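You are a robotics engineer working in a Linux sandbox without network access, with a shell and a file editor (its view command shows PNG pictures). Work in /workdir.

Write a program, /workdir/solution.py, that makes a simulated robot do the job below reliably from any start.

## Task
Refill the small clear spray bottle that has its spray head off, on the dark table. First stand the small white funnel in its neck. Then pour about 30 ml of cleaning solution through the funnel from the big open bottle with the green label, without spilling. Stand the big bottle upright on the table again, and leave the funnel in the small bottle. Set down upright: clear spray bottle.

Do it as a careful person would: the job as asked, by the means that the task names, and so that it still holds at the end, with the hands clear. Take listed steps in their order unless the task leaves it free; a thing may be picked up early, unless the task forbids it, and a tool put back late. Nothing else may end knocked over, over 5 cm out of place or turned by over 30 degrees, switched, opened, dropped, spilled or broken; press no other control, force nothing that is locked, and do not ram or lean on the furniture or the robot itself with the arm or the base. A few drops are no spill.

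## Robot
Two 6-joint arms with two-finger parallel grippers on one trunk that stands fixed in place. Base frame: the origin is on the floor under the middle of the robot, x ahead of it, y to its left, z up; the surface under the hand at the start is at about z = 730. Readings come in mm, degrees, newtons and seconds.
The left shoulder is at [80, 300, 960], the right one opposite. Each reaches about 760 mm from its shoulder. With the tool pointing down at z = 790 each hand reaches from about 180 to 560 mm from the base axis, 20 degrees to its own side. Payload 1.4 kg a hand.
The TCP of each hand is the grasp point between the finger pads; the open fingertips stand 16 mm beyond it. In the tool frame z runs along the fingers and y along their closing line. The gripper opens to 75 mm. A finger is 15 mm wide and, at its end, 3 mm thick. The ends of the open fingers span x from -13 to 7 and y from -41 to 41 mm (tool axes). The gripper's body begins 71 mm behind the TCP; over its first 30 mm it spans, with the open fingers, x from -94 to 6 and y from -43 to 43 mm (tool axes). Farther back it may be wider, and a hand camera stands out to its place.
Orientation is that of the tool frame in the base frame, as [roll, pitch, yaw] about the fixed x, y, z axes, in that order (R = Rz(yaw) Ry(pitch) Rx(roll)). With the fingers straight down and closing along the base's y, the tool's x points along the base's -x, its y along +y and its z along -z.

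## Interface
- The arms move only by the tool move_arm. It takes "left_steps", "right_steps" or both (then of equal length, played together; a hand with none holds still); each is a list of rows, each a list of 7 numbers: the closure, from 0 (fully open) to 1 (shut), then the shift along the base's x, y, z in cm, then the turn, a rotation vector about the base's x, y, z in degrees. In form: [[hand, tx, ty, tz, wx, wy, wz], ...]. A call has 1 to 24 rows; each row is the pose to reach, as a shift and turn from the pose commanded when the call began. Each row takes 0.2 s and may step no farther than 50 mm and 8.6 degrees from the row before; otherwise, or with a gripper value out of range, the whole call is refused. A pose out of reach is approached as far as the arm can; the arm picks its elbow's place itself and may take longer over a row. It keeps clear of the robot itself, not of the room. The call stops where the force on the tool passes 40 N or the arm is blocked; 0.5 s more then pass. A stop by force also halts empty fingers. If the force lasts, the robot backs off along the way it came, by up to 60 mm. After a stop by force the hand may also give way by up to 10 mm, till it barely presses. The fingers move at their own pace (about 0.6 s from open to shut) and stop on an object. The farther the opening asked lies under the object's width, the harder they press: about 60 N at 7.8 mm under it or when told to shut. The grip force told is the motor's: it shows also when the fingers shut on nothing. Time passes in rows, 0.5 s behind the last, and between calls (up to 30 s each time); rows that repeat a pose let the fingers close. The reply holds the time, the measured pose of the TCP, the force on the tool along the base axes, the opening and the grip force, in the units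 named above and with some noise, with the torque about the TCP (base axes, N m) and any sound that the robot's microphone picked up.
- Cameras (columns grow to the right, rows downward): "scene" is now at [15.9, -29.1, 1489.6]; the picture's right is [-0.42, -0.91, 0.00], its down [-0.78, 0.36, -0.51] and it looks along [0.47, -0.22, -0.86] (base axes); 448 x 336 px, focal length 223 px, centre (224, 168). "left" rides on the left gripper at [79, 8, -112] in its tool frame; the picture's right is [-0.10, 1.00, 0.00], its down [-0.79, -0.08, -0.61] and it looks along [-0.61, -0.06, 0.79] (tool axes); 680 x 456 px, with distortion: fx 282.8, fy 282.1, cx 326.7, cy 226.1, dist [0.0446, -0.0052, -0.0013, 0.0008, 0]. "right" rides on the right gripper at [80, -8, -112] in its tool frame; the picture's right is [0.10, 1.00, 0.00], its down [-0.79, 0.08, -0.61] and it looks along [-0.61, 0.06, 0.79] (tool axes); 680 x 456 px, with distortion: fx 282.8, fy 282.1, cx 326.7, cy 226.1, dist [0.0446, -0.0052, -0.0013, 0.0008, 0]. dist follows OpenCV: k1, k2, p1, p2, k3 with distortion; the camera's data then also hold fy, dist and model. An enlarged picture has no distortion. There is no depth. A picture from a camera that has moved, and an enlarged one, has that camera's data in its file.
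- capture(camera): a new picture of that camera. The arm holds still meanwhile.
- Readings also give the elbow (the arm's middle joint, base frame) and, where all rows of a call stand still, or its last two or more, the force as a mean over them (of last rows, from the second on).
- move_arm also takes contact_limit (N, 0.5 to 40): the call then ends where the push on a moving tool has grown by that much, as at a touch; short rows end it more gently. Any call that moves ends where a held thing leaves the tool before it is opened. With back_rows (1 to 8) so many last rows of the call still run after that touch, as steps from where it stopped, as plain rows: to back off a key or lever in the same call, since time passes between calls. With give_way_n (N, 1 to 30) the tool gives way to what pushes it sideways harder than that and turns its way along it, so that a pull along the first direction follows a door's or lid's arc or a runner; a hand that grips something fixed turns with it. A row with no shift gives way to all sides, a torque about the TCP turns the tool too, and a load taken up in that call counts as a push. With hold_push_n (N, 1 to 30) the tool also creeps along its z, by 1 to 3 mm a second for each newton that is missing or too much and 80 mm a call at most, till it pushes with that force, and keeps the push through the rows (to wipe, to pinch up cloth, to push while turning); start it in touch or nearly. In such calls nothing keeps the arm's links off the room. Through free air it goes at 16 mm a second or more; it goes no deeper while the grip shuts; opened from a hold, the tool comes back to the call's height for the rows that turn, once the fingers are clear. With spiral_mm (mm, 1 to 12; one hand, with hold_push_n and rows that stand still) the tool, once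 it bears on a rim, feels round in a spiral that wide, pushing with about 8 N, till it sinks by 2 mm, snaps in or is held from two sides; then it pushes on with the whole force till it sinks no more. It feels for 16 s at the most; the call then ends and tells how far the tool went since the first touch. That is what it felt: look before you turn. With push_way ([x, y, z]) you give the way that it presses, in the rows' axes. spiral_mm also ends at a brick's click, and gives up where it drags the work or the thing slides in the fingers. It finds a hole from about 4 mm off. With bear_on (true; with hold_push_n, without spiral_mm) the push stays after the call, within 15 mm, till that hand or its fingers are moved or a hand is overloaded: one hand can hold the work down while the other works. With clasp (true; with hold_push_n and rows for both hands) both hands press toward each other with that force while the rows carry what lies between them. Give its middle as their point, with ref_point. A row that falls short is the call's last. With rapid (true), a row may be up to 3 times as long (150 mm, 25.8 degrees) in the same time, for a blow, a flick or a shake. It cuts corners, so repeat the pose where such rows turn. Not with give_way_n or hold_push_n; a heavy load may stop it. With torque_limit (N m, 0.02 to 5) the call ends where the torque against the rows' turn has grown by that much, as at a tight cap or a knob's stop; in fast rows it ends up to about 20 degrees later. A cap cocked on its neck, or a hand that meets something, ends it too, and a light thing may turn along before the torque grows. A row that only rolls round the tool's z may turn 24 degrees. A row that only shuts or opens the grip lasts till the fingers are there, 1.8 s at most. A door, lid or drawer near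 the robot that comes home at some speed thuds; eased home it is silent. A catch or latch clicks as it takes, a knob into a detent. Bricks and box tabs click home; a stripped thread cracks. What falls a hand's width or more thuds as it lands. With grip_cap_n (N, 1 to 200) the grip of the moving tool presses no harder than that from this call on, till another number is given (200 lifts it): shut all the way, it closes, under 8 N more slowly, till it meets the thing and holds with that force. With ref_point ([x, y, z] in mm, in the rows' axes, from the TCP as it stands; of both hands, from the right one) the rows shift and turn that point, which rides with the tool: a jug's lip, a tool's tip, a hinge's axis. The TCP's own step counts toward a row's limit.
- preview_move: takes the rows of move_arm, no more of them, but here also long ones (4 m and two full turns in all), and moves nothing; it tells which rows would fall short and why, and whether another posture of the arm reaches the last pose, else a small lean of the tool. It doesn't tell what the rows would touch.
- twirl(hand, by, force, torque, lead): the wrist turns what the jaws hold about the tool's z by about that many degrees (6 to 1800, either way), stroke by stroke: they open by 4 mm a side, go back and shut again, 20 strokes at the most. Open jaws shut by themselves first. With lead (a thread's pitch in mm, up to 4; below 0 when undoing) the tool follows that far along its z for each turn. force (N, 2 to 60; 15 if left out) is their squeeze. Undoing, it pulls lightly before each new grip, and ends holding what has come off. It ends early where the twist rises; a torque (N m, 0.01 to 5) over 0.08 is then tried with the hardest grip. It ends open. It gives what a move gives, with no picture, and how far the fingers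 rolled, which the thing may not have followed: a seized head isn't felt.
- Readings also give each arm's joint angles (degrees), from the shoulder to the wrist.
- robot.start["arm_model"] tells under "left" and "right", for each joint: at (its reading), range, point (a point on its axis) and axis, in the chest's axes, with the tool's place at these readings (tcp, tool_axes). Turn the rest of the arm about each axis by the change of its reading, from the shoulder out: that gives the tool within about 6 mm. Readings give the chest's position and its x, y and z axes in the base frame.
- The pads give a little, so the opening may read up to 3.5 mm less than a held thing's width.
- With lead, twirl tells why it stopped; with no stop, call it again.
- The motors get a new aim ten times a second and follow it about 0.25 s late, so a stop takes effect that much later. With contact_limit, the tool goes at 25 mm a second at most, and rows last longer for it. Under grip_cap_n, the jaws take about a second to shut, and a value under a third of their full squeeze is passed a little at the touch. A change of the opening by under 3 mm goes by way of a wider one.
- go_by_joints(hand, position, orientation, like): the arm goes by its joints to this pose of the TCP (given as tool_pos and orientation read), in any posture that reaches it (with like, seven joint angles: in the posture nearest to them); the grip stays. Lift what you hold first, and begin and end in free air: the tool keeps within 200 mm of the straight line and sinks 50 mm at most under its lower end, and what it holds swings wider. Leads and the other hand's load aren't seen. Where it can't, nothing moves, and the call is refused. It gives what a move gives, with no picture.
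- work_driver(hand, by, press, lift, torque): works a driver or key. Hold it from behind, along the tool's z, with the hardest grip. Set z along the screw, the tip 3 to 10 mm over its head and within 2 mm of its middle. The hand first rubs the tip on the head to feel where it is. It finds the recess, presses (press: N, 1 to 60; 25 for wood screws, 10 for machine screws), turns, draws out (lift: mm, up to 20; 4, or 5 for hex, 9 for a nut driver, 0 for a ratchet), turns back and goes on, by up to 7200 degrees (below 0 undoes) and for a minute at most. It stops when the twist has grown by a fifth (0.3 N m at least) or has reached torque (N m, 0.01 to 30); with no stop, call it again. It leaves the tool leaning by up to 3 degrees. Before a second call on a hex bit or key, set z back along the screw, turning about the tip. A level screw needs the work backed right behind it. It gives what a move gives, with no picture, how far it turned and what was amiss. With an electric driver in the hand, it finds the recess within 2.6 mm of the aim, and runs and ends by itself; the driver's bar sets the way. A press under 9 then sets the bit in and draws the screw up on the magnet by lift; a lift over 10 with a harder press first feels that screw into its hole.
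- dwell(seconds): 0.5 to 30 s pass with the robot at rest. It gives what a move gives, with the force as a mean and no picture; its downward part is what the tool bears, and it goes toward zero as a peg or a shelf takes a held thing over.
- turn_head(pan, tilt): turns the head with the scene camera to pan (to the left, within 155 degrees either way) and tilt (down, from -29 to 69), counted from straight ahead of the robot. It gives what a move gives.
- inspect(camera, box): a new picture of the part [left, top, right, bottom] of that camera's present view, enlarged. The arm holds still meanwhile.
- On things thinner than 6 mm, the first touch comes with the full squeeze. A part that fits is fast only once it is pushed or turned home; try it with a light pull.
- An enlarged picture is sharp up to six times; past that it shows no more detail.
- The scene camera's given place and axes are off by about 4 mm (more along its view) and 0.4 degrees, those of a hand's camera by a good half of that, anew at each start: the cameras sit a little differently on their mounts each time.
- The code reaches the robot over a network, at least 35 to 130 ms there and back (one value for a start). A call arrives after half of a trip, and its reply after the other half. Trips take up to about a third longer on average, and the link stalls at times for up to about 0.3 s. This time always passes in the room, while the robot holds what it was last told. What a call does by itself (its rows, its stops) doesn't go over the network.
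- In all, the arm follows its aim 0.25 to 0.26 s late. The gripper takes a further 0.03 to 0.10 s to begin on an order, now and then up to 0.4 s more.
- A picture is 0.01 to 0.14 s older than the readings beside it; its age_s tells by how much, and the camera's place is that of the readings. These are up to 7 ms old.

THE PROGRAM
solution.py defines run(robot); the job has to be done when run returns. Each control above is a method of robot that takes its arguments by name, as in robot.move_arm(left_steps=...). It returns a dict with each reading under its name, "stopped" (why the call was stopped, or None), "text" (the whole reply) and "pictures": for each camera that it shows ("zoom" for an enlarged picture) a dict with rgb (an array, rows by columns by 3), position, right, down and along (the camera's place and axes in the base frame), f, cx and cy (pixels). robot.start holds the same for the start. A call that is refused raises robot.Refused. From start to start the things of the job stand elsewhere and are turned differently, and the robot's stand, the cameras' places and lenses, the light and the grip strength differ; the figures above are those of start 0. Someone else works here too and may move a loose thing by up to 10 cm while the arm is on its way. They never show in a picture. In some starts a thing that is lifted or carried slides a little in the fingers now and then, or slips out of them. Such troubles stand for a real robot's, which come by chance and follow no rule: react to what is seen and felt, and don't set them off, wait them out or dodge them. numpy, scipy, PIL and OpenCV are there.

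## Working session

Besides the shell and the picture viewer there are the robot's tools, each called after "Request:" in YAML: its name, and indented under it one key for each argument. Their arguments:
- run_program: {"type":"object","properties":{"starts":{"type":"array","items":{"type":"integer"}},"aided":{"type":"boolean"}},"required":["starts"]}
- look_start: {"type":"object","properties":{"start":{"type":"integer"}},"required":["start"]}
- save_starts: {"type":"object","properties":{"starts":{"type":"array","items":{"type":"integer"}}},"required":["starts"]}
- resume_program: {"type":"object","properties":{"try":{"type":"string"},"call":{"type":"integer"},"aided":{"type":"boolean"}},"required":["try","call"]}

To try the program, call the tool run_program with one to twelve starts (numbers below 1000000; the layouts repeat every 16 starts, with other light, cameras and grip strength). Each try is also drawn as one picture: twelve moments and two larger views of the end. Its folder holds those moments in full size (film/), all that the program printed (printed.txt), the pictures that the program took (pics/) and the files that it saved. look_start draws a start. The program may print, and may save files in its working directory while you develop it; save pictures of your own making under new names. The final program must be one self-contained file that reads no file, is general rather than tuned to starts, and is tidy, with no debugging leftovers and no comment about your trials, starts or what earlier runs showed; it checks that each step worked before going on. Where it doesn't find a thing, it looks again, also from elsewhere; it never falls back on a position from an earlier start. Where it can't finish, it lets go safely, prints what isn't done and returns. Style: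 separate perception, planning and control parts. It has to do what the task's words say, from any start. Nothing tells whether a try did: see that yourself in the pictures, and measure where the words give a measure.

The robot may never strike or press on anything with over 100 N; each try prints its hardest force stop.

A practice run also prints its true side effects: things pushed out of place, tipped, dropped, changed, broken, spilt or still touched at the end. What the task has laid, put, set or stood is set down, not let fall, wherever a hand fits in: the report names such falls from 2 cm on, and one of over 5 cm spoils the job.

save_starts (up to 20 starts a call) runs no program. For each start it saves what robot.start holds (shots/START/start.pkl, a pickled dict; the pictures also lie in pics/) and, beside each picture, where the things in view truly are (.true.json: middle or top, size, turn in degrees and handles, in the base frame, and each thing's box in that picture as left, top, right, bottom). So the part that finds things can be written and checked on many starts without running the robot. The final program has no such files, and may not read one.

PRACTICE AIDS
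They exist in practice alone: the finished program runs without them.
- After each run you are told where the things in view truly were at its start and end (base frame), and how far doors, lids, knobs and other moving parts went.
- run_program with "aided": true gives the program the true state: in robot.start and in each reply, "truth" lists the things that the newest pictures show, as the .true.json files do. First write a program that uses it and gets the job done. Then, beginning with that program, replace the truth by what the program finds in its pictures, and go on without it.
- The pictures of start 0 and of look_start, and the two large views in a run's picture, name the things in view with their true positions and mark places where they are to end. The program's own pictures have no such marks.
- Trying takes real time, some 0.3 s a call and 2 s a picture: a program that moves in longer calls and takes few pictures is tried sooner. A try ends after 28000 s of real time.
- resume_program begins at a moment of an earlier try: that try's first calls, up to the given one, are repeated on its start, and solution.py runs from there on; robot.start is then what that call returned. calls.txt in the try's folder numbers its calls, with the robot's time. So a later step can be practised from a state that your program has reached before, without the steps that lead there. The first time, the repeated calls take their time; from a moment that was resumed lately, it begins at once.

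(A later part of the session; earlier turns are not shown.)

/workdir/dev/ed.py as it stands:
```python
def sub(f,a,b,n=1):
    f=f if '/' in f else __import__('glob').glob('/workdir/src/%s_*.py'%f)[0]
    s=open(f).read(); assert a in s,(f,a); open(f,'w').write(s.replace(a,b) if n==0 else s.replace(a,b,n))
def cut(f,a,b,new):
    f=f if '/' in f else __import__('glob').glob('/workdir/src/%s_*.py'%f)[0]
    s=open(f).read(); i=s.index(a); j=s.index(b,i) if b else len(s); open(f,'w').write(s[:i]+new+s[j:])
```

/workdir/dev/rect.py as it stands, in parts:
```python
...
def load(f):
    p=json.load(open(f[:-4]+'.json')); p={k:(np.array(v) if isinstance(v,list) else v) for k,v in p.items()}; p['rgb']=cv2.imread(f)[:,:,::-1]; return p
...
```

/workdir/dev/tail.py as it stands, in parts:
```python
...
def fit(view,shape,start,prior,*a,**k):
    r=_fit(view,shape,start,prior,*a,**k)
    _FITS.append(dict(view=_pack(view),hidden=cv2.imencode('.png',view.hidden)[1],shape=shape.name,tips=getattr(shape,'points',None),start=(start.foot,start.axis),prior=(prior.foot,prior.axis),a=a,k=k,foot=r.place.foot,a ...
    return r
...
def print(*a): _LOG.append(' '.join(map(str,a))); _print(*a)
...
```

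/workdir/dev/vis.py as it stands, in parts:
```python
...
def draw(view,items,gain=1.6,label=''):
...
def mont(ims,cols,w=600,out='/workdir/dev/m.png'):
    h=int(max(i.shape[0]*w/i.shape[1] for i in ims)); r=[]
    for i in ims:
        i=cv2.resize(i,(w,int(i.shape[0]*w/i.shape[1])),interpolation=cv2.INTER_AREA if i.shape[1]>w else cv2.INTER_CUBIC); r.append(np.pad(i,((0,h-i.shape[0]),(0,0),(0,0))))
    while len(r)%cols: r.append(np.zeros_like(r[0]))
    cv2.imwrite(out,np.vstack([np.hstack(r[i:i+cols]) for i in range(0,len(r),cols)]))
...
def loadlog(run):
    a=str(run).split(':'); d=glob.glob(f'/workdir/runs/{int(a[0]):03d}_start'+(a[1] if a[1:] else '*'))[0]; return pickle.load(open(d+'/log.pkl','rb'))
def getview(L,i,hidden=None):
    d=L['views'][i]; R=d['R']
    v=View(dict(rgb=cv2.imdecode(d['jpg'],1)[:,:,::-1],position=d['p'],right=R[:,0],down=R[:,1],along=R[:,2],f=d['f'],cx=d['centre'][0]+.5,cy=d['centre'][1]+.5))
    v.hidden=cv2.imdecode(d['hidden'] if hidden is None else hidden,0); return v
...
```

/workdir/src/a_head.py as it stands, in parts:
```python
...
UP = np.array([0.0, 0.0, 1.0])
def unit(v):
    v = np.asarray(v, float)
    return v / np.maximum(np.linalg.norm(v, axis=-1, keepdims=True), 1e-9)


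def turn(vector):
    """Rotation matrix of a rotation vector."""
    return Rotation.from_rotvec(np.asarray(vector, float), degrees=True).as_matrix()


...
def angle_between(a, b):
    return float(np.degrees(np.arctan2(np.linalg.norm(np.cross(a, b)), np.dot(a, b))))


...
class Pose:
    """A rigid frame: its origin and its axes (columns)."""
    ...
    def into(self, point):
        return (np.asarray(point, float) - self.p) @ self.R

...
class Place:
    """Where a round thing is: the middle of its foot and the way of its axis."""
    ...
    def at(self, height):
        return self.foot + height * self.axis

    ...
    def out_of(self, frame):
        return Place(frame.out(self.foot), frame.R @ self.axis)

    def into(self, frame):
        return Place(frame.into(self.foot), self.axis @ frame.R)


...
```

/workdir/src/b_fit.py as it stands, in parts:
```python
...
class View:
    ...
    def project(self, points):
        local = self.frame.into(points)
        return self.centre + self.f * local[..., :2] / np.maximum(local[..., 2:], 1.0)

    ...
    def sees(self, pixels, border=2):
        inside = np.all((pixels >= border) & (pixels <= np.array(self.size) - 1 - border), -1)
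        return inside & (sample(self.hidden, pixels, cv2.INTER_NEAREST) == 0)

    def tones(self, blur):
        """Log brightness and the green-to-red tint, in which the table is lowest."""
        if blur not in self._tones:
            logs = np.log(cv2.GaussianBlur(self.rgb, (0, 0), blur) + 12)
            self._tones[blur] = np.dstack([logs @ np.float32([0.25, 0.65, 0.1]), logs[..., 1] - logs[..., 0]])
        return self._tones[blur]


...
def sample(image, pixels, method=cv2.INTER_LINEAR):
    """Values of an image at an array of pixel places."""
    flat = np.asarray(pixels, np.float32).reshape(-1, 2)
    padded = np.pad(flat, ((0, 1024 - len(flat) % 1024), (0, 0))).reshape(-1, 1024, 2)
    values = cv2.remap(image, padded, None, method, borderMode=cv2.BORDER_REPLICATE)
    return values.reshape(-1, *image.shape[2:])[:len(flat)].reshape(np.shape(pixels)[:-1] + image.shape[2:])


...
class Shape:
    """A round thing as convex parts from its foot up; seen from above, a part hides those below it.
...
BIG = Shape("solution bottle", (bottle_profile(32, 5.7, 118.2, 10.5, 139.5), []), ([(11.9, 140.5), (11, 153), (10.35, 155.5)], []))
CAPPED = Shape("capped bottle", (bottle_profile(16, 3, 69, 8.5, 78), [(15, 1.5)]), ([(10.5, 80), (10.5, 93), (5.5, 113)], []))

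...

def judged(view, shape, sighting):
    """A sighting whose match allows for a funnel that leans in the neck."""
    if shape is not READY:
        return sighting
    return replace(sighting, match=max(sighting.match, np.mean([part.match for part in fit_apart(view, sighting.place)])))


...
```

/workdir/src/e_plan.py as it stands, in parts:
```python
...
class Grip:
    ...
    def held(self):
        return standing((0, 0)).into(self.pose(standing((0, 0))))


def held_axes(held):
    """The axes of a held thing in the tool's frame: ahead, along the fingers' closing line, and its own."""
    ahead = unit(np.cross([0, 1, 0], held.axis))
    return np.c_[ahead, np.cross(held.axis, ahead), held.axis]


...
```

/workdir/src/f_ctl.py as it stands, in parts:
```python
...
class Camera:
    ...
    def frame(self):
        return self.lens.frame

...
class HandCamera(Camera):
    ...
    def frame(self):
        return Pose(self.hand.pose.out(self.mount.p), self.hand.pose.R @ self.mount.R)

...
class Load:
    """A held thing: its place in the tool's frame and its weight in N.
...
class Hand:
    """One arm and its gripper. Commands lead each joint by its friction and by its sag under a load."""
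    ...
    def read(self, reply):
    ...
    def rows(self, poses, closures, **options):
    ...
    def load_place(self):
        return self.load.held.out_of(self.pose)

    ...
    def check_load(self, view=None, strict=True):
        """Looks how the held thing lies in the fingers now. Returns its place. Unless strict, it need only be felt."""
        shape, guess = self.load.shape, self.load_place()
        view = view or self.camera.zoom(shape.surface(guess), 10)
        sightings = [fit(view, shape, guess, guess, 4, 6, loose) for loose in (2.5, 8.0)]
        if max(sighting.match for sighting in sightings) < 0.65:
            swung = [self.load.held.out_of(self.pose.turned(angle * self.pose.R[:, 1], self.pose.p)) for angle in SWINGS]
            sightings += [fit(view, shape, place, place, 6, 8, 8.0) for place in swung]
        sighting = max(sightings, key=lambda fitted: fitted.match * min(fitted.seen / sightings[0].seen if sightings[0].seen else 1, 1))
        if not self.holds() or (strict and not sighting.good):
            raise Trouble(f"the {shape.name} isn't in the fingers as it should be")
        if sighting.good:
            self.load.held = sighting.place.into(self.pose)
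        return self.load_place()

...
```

View /workdir/dev/m.png

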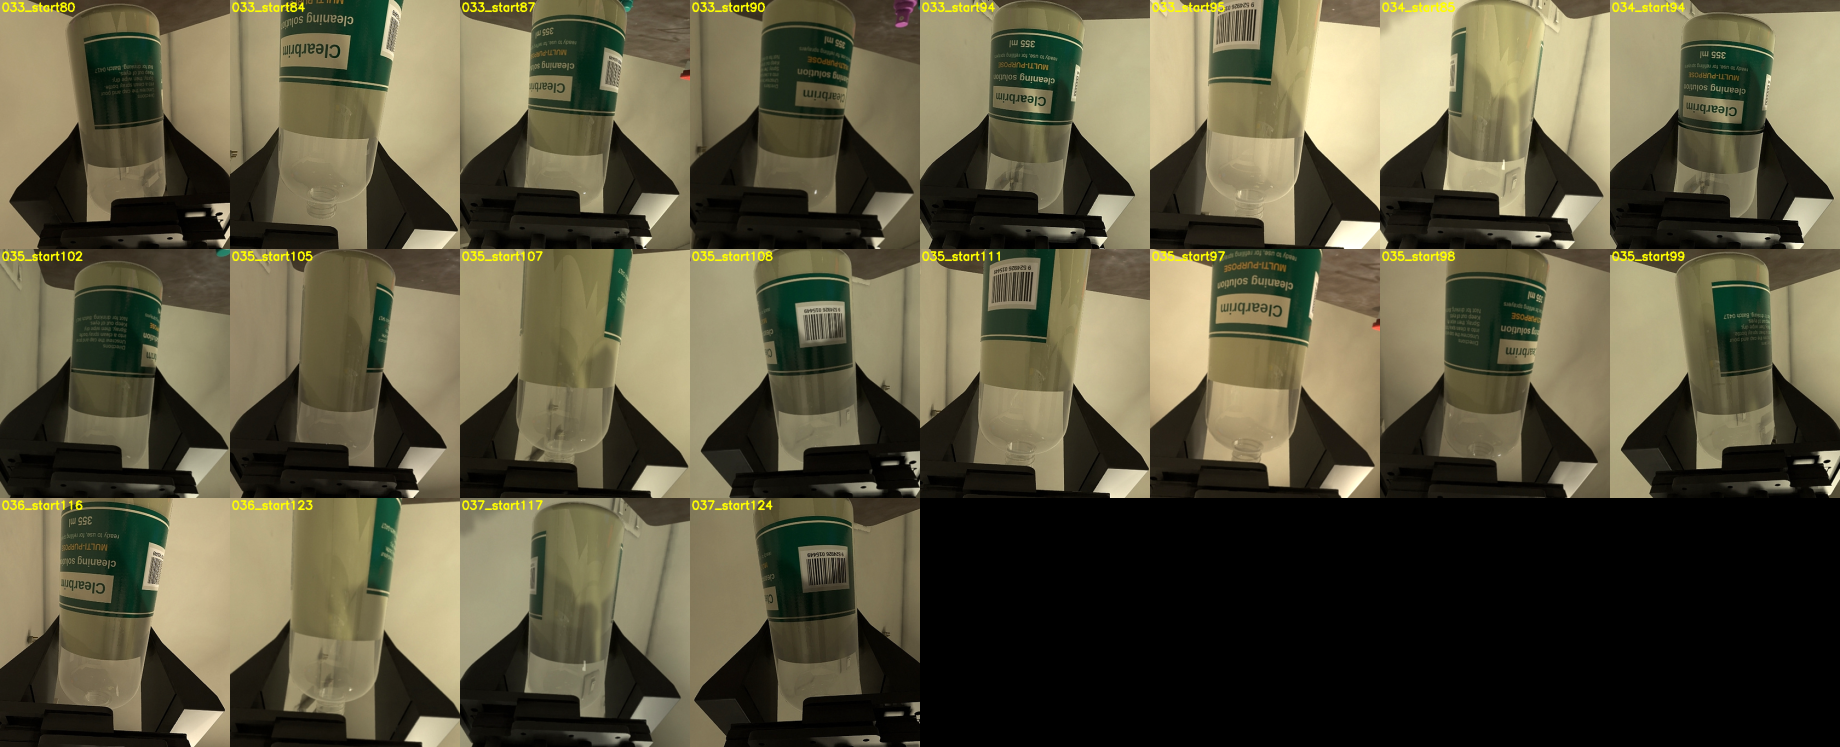

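```bash
cd /workdir && cp -r src dev/src_ctx10 && cat > dev/x47.py <<'EOF'
exec(open('/workdir/dev/ed.py').read())
sub('b','''def judged(view, shape, sighting):''','''def along_label(view, place):
    """The solution bottle's place, slid along its axis to where its green label shows."""
    heights = np.arange(LABEL[0] - 30, LABEL[1] + 30, 0.5)
    near = unit(np.cross(np.cross(place.axis, view.frame.p - place.foot), place.axis))
    spokes = turn(np.arange(-66, 67, 2)[:, None] * place.axis) @ near
    pixels = view.project(place.foot + BIG.radius * spokes + heights[:, None, None] * place.axis)
    tint, seen = sample(view.tones(0.8), pixels)[..., 1], view.sees(pixels)
    green = seen & (tint > np.percentile(view.tones(0.8)[::8, ::8, 1], 40) + 0.22)
    columns = green.mean(0) > 0.08
    if columns.sum() < 3:
        return place
    votes = np.minimum(green[:, columns].sum(1), 2) - 0.7 * (seen[:, columns].mean(1) > 0.7)
    scores = np.convolve(votes, np.ones(int(2 * np.ptp(LABEL))), "valid") - 0.02 * np.abs(np.arange(-60, 61))
    return Place(place.at(heights[np.argmax(scores)] - LABEL[0]), place.axis)


def fit_held(view, shape, guess, shift_sd, tilt_sd, loose):
    """A sighting of a thing in the fingers. There the solution bottle's ends may not show, but its label does."""
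    sighting = fit(view, shape, guess, guess, shift_sd, tilt_sd, loose)
    if shape is not BIG:
        return sighting
    place = along_label(view, sighting.place)
    sighting = fit(view, BIG, place, place, 2, tilt_sd, 2.0)
    return replace(sighting, place=along_label(view, sighting.place))


def judged(view, shape, sighting):''')
sub('b','''CAPPED = Shape(''','''LABEL = (15.5, 66.5)  # between these heights the solution bottle is green
CAPPED = Shape(''')
sub('f','sightings = [fit(view, shape, guess, guess, 4, 6, loose) for','sightings = [fit_held(view, shape, guess, 4, 6, loose) for')
sub('f','sightings += [fit(view, shape, place, place, 6, 8, 8.0) for','sightings += [fit_held(view, shape, place, 6, 8, 8.0) for')
EOF
python3 dev/x47.py && cat > dev/t48.py <<'EOF'
# replay of check_load for the big bottle
exec(open('/workdir/dev/vis.py').read())
def one(d):
    L=pickle.load(open(d+'/log.pkl','rb'))
    c=[i for i,f in enumerate(L['fits']) if f['shape']=='solution bottle' and str(tuple(f['a']))=='(4, 6, 2.5)']
    if len(c)<3: return ''
    class H: pass
    h=H(); h.holds=lambda: True; h.load_place=lambda: h.load.held.out_of(h.pose); h.load=None; rows=[]; last=-9
    for i in c:
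        f=L['fits'][i]; v=getview(L,f['view'],f['hidden']); V=L['views'][f['view']]; r=L['calls'][V['call']-1][2]; s=V['cam']
        h.pose=Pose(np.array(r[s+'_tool_pos']),Rotation.from_euler('xyz',r[s+'_orientation'],degrees=True).as_matrix())
        old=Place(*f['start']).into(h.pose)
        if h.load is None: h.load=Load(BIG,old,None,None); first=old
        try: Hand.check_load(h,v,True); ok=''
        except Trouble: ok='!'
        def des(p): return '%.0f/%.0f/%.0f'%(*(held_axes(first).T@(p.at(155)-first.at(155)))[[2,0]],np.degrees(p.axis@held_axes(first)[:,0]))
        B=f['truth'].get('solution bottle')
        rows.append((des(h.load.held)+ok,des(old),B and angle_between(h.load_place().axis,UP)-B['tilt'] if B and B['tilt']>55 else None))
    def sq(a): return ' '.join(x for x,y in zip(a,[None]+a) if x!=y)
    e=[r[2] for r in rows if r[2] is not None]
    return os.path.basename(d)+' n%d tilterr %.1f\n  new '%(len(rows),np.median(e) if e else 0)+sq([r[0] for r in rows])[:330]+'\n  old '+sq([r[1] for r in rows])[:330]
from multiprocessing import Pool
ds=[d for a in sys.argv[1:] for d in sorted(glob.glob('/workdir/runs/'+a)) if os.path.exists(d+'/log.pkl')]
with Pool(4) as p:
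    for s in p.map(one,ds):
        if s: print(s)
EOF
nproc; time python3 dev/t48.py '03[3-7]_start*'
```

```text
2multiprocessing.pool.RemoteTraceback: 
"""
Traceback (most recent call last):
  File "/workdir/dev/t48.py", line 11, in one
    h.pose=Pose(np.array(r[s+'_tool_pos']),Rotation.from_euler('xyz',r[s+'_orientation'],degrees=True).as_matrix())
                         ~^^^^^^^^^^^^^^^
KeyError: 'left_tool_pos'
"""

The above exception was the direct cause of the following exception:

Traceback (most recent call last):
  File "/workdir/dev/t48.py", line 25, in <module>
    for s in p.map(one,ds):
             ~~~~~^^^^^^^^
KeyError: 'left_tool_pos'

real	0m1.178s
user	0m1.400s
sys	0m0.304s
```

```bash
cd /workdir && sed -i "s/r=L\['calls'\]\[V\['call'\]-1\]\[2\]; s=V\['cam'\]/s=V['cam']; r=next(c[2] for c in L['calls'][:V['call']][::-1] if 'left_tool_pos' in c[2])/; s/Pool(4)/Pool(2)/" dev/t48.py && export OMP_NUM_THREADS=1 OPENBLAS_NUM_THREADS=1 && time python3 dev/t48.py '03[3-7]_start*'
```

```text
033_start80 n22 tilterr 0.7
  new 1/-1/-0 1/-3/-1 -0/-9/-6 -0/-8/-5 -0/-9/-5 -0/-8/-5 -0/-9/-6 -0/-8/-5 -0/-9/-5 -0/-8/-5 -0/-9/-5 -0/-8/-5 0/-10/-6 0/-7/-5
  old 0/0/-0 0/-1/-0 1/-3/-1 -0/-9/-6 -0/-8/-5 -0/-9/-5
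033_start84 n29 tilterr 0.4
  new -0/-3/-2 0/-5/-3 0/-4/-3 0/-5/-3 -1/-8/-8 -2/-9/-10 -2/-12/-11 32/-21/-13 32/-20/-12 31/-20/-12 31/-18/-11 31/-17/-11 31/-18/-11 31/-17/-11 31/-18/-11 31/-17/-11 31/-18/-11 31/-22/-13 31/-21/-12
  old 0/0/0 -1/-4/-2 -2/-5/-3 -1/-4/-3 -1/-5/-3 -2/-8/-8 -1/-9/-10 31/-12/-9 31/-18/-11 31/-18/-12 30/-20/-12 31/-18/-11 30/-21/-13
033_start87 n19 tilterr -0.2
  new 1/-6/-3 1/-5/-3 1/-6/-3
  old 0/0/0 -0/-6/-3 -1/-6/-3 -0/-6/-3 -1/-6/-3
033_start90 n24 tilterr 0.8
  new 1/-8/-3 1/-6/-3 2/-5/-2 2/-6/-2 2/-5/-2 2/-4/-2 2/-5/-2 2/-4/-2 2/-4/-1 2/-3/-1 2/-4/-1 2/-4/-2 2/-5/-2 2/-4/-2 1/-8/-3 2/-8/-3
  old 0/0/-0 1/-7/-3 1/-5/-2 1/-6/-2 1/-5/-2 1/-8/-3
033_start94 n24 tilterr 3.2
  new 2/-2/-1 1/-2/-1 2/1/0 2/1/1 1/1/1 1/2/1 2/-1/0 2/-1/-0 2/-1/0 1/-1/0 2/-1/0 1/-6/-4 2/-9/-5 -7/-9/-6
  old 0/0/0 1/-3/-1 1/-2/-1 1/1/0 1/1/1 1/3/2 1/-5/-3 0/-8/-5 -4/-9/-6
033_start95 n23 tilterr 2.6
  new -0/3/3 1/1/1 1/-1/1 1/-5/-4 2/-10/-7 1/-6/-5 1/-5/-5 1/-6/-6 1/-7/-6 1/-7/-5 0/-9/-7 0/-9/-8 0/-10/-8 1/-10/-8 0/-10/-8 1/-10/-8 0/-10/-8 1/-10/-8 -3/-10/-10 -2/-14/-12
  old 0/0/0 0/0/-0 0/-1/-2 1/0/-0 -1/-9/-6 -2/-11/-7 -2/-9/-9
034_start85 n39 tilterr 0.8
  new 1/-3/-1 1/3/1 1/5/2 -0/5/3 0/5/2 -0/5/2 0/4/2 0/3/2 1/-1/-0 -0/-11/-8 0/-12/-8 -2/-15/-11 -0/-13/-9 0/-12/-8 -0/-14/-9 0/-15/-10 -2/-16/-11 -0/-11/-8 -0/-12/-8 0/-14/-9 0/-15/-10 0/-15/-9 0/-12/-8 0/-15/-10 -0/-15/-9 -1/-15/-9
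  old 0/0/0 0/-2/-1 1/-3/-1 -1/2/0 1/5/3 1/-1/-0 1/-1/0 0/-11/-8 -0/-12/-8 -1/-15/-10 -1/-13/-9 -0/-14/-9
034_start94 n24 tilterr 3.0
  new 1/-3/-1 2/-9/-4 -0/-5/-3 -0/-6/-3 -0/-3/-2 -1/-3/-1 -1/-3/-2 -1/-4/-2 -1/-5/-2 -1/-4/-2 -1/-5/-2 -1/-11/-5 -5/-8/-4
  old 0/0/0 1/-3/-1 1/-8/-4 -2/-5/-3 -2/-6/-3 -2/-5/-3 -1/-3/-1 -2/-10/-5
035_start102 n21 tilterr -2.3
  new 0/4/2 1/2/2 2/-2/0 3/-2/-0 3/-0/1 3/-2/0 3/-2/-0 3/-2/0 3/-2/-0 4/-3/-0 3/-3/-0 3/-2/-0 1/1/1 1/2/1
  old 0/0/-0 -0/3/2 0/2/2 1/-2/0 0/1/1
035_start105 n21 tilterr -1.3
  new 2/-4/-2 1/-6/-2 -0/-4/-4 0/-8/-5 1/-9/-6 0/-8/-5 0/-9/-6 0/-7/-5 0/-5/-4 -0/-5/-4 0/-5/-4 -1/-0/-1 -1/0/-1 -0/-0/-1 -0/-13/-7 -0/-14/-7
  old 0/0/-0 0/-3/-1 0/-6/-2 -1/-5/-4 -1/-4/-4 -1/-8/-5 -1/-12/-7
035_start107 n49 tilterr 0.0
  new -0/-5/-0 -1/-10/-2 -1/-11/-3 -1/-12/-3 -1/-11/-3 -3/-15/-8 -3/-15/-9 -2/-15/-8 -2/-16/-9 -2/-15/-9 -3/-15/-8 -2/-17/-9 -3/-17/-9 -5/-17/-9 -2/-17/-9 -5/-17/-9 -17/-22/-17 -17/-21/-17 -17/-22/-17 -18/-22/-17 -17/-22/-17 -17/-23/-18 -17/-22/-17 -17/-23/-18 -17/-22/-17 -18/-21/-17 -17/-22/-17 -17/-23/-18 -17/-22/-17 -17/-23/-17 -17
  old 0/0/-0 -2/-4/0 -3/-9/-2 -4/-11/-3 -4/-12/-4 -4/-12/-3 -4/-15/-9 -7/-24/-17 -6/-25/-17 -6/-24/-17 -6/-25/-17 -5/-24/-16 -6/-24/-16 -5/-24/-16 -6/-24/-16 -5/-24/-16 -6/-25/-17 -6/-24/-17 -6/-25/-17 -6/-24/-17 -6/-25/-17 -7/-25/-17 -5/-24/-16 -6/-24/-16
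035_start108 n28 tilterr 1.1
  new 1/2/1 -2/-0/-1 -3/1/-0 -3/1/-0! -1/-8/-4 -2/-8/-4 -1/-7/-4 -1/-8/-4 -2/-8/-4 -1/-7/-4 -2/-8/-4 -2/-9/-5 -1/-8/-4 -2/-9/-5 -2/-10/-5 -0/-10/-5 -1/-9/-5 -4/-8/-7 -4/-8/-8
  old 0/0/0 0/2/1 -2/-1/-1 -4/1/-0 -5/-1/-1 -7/-3/-4 -3/-5/-5 -2/-6/-4 -4/-8/-7
035_start111 n22 tilterr 2.5
  new 0/1/0 -0/2/1 1/-4/-2 1/-3/-2 1/-2/-1 -0/2/0 -0/1/-0
  old 0/0/0 1/1/1 1/3/1 -0/-3/-2 -0/-4/-2 -0/-3/-2 1/2/0
035_start97 n22 tilterr 2.5
  new 0/4/2 1/-1/-2 1/-0/0 1/-5/-4 1/-4/-3 1/-3/-3 1/-4/-3 1/-3/-3 1/-4/-3 1/-3/-3 -2/-4/-5 0/-1/-3
  old 0/0/0 -0/-2/-1 0/-1/-0 -0/-1/0 -1/-5/-4 -0/-4/-4
035_start98 n23 tilterr -1.3
  new 0/-4/-2 1/-3/-1 1/-2/-1 0/-3/-1 -0/-4/-3 -1/-4/-3 -0/-3/-3 -0/-4/-3 -0/-3/-3 -1/-3/-3 -1/-4/-3 -0/-3/-3 -0/-4/-3 -0/-3/-3 0/-2/-2 0/-7/-5
  old 0/0/0 -0/-4/-2 0/-4/-2 1/-2/-1 0/-3/-1 -0/-4/-3 0/-2/-2
035_start99 n21 tilterr 0.0
  new 1/-2/-1 1/-3/-1 1/-2/-1 0/-2/-1 0/-3/-1 0/-2/-1 0/-3/-1 1/-3/-1
  old 0/0/-0 0/-2/-1 1/-3/-1 1/-2/-1 0/-3/-1
036_start116 n23 tilterr 0.3
  new -0/-2/-1 -0/-1/-1 0/-2/-1 -0/-2/-1 -0/-1/-1 -0/-2/-1 0/-2/-1 0/-3/-2 0/-2/-1 -0/-2/-1
  old 0/0/0 -2/-3/-2 -1/-2/-1 -1/-3/-2 -2/-3/-2 -1/-2/-1 -2/-4/-2 -1/-2/-1
036_start123 n22 tilterr -0.5
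  new 0/0/0! 1/0/1 -2/-18/-17 -5/-22/-22 -6/-23/-23 -4/-24/-23 -6/-23/-23 -4/-24/-23 -6/-23/-23 -6/-24/-23 -6/-23/-23 -6/-22/-24 -6/-22/-24!
  old 0/0/0 -0/-0/-0 -1/-0/1 -4/-18/-17 -6/-22/-22 -6/-23/-23 -7/-25/-25 -11/-31/-32
037_start117 n35 tilterr -0.7
  new 1/-1/-0 1/-2/-1 -0/10/4 1/7/2 3/9/3 1/2/0 2/-0/-0 2/-0/-1 1/-0/-0 4/-1/-2 1/12/4 3/4/0 3/4/1 2/-0/-0 2/-0/-1 1/-0/-1 2/-0/-1 1/-0/-0 2/-0/-1 1/-1/-1 4/-1/-1 2/-0/-1 4/-1/-1 3/4/0 3/4/1 3/4/0 1/0/0 1/-1/-1 0/-2/-1
  old 0/0/0 0/-1/-0 1/-2/-1 0/-0/-1 -0/-1/-2 -0/2/0 -1/6/2 -1/3/1 -0/-1/-1 0/-0/-0 1/0/0 1/-1/-0
037_start124 n36 tilterr 1.0
  new 1/4/2 -1/-1/-1 2/0/-0 1/2/1 1/4/2 1/3/2 0/6/3 0/4/3 0/4/2 1/4/2 0/4/2 1/4/2 1/3/2 1/1/1 1/0/1 1/-2/-0 1/-1/0 1/-2/-0 2/-2/-0 2/-3/-1 1/-3/-1 2/-2/-0 3/-2/-0 1/0/1 1/3/2 1/0/1 1/-2/-0 1/-1/-0 3/-2/-0 2/-2/-1 3/-2/-0 1/-2/-0 1/-1/-0 -2/-2/-3
  old 0/0/0 0/4/2 12/3/1 12/4/1 12/5/2 11/10/4 12/9/5 12/9/4 13/6/1
real	1m17.731s
user	2m9.995s
sys	0m3.389s
```

```bash
cd /workdir && cat > dev/t49.py <<'EOF'
exec(open('/workdir/dev/vis.py').read())
ims=[]
for a in sys.argv[1:]:
    run,ks=a.split('/'); L=loadlog(run); ks=[int(k) for k in ks.split(',')]
    c=[i for i,f in enumerate(L['fits']) if f['shape']=='solution bottle' and str(tuple(f['a']))=='(4, 6, 2.5)']
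    class H: pass
    h=H(); h.holds=lambda: True; h.load_place=lambda: h.load.held.out_of(h.pose); h.load=None
    for k,i in enumerate(c[:max(ks)+1]):
        f=L['fits'][i]; v=getview(L,f['view'],f['hidden']); V=L['views'][f['view']]; s=V['cam']; r=next(c[2] for c in L['calls'][:V['call']][::-1] if 'left_tool_pos' in c[2])
        h.pose=Pose(np.array(r[s+'_tool_pos']),Rotation.from_euler('xyz',r[s+'_orientation'],degrees=True).as_matrix())
        if h.load is None: h.load=Load(BIG,Place(*f['start']).into(h.pose),None,None)
        pl=Hand.check_load(h,v,False)
        if k in ks:
            lab=Shape('l',([(32,LABEL[0]),(32,LABEL[1])],[(32,LABEL[0]),(32,LABEL[1])]))
            ims.append(draw(v,[(BIG,Place(f['foot'],f['axis']),(255,255,0)),(BIG,pl,(0,0,255)),(lab,pl,(0,255,255))],1.2,'%s k%d old m%.2f new %.2f'%(run,k,f['match'],fit_held(v,BIG,pl,4,6,2.5).match)))
mont(ims,3,600)
EOF
python3 dev/t49.py 35:107/5,16,22 35:108/3 36:123/0,5
```

```text
(no output)
```

View /workdir/dev/m.png

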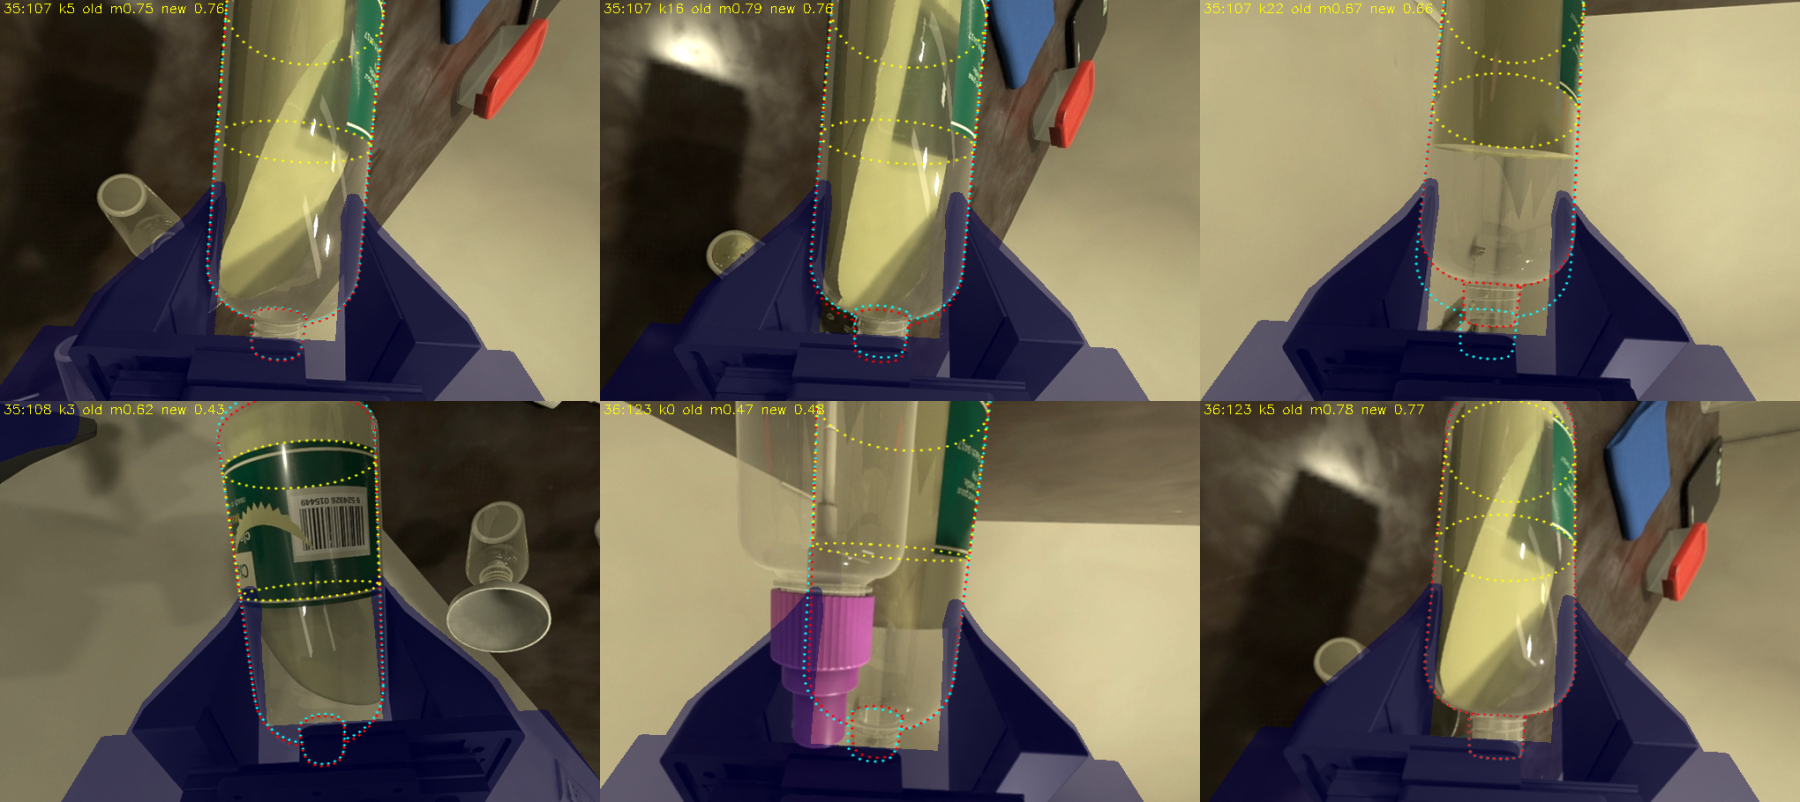

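```bash
cd /workdir && sed -i 's/def sq(a): return .*/def sq(a): return " ".join("%d:%s"%(k,x) for k,(x,y) in enumerate(zip(a,[None]+a)) if x!=y)/' dev/t48.py && python3 dev/t48.py '037_start117' '034_start85' && python3 dev/t49.py 37:117/1,2,3,5,13,14
```

```text
037_start117 n35 tilterr -0.7
  new 0:1/-1/-0 1:1/-2/-1 2:-0/10/4 3:1/7/2 4:3/9/3 5:1/2/0 6:2/-0/-0 7:2/-0/-1 8:1/-0/-0 9:4/-1/-2 10:1/12/4 11:3/4/0 13:3/4/1 15:2/-0/-0 18:2/-0/-1 19:1/-0/-1 20:2/-0/-1 21:1/-0/-0 22:2/-0/-1 23:1/-1/-1 24:4/-1/-1 25:2/-0/-1 26:4/-1/-1 28:3/4/0 30:3/4/1 31:3/4/0 32:1/0/0 33:1/-1/-1 34:0/-2/-1
  old 0:0/0/0 1:0/-1/-0 2:1/-2/-1 3:0/-0/-1 4:-0/-1/-2 6:-0/2/0 9:-1/6/2 10:-1/3/1 21:-0/-1/-1 22:0/-0/-0 33:1/0/0 34:1/-1/-0
034_start85 n39 tilterr 0.8
  new 0:1/-3/-1 2:1/3/1 3:1/5/2 4:-0/5/3 5:0/5/2 6:-0/5/2 8:0/4/2 10:0/3/2 11:1/-1/-0 13:-0/-11/-8 14:0/-12/-8 15:-2/-15/-11 16:-0/-13/-9 17:0/-12/-8 18:-0/-14/-9 19:0/-15/-10 20:-2/-16/-11 21:-0/-11/-8 22:-0/-12/-8 24:0/-14/-9 29:0/-15/-10 30:0/-15/-9 33:0/-12/-8 34:0/-15/-10 37:-0/-15/-9 38:-1/-15/-9
  old 0:0/0/0 1:0/-2/-1 2:1/-3/-1 3:-1/2/0 5:1/5/3 12:1/-1/-0 13:1/-1/0 14:0/-11/-8 15:-0/-12/-8 16:-1/-15/-10 17:-1/-13/-9 38:-0/-14/-9
```

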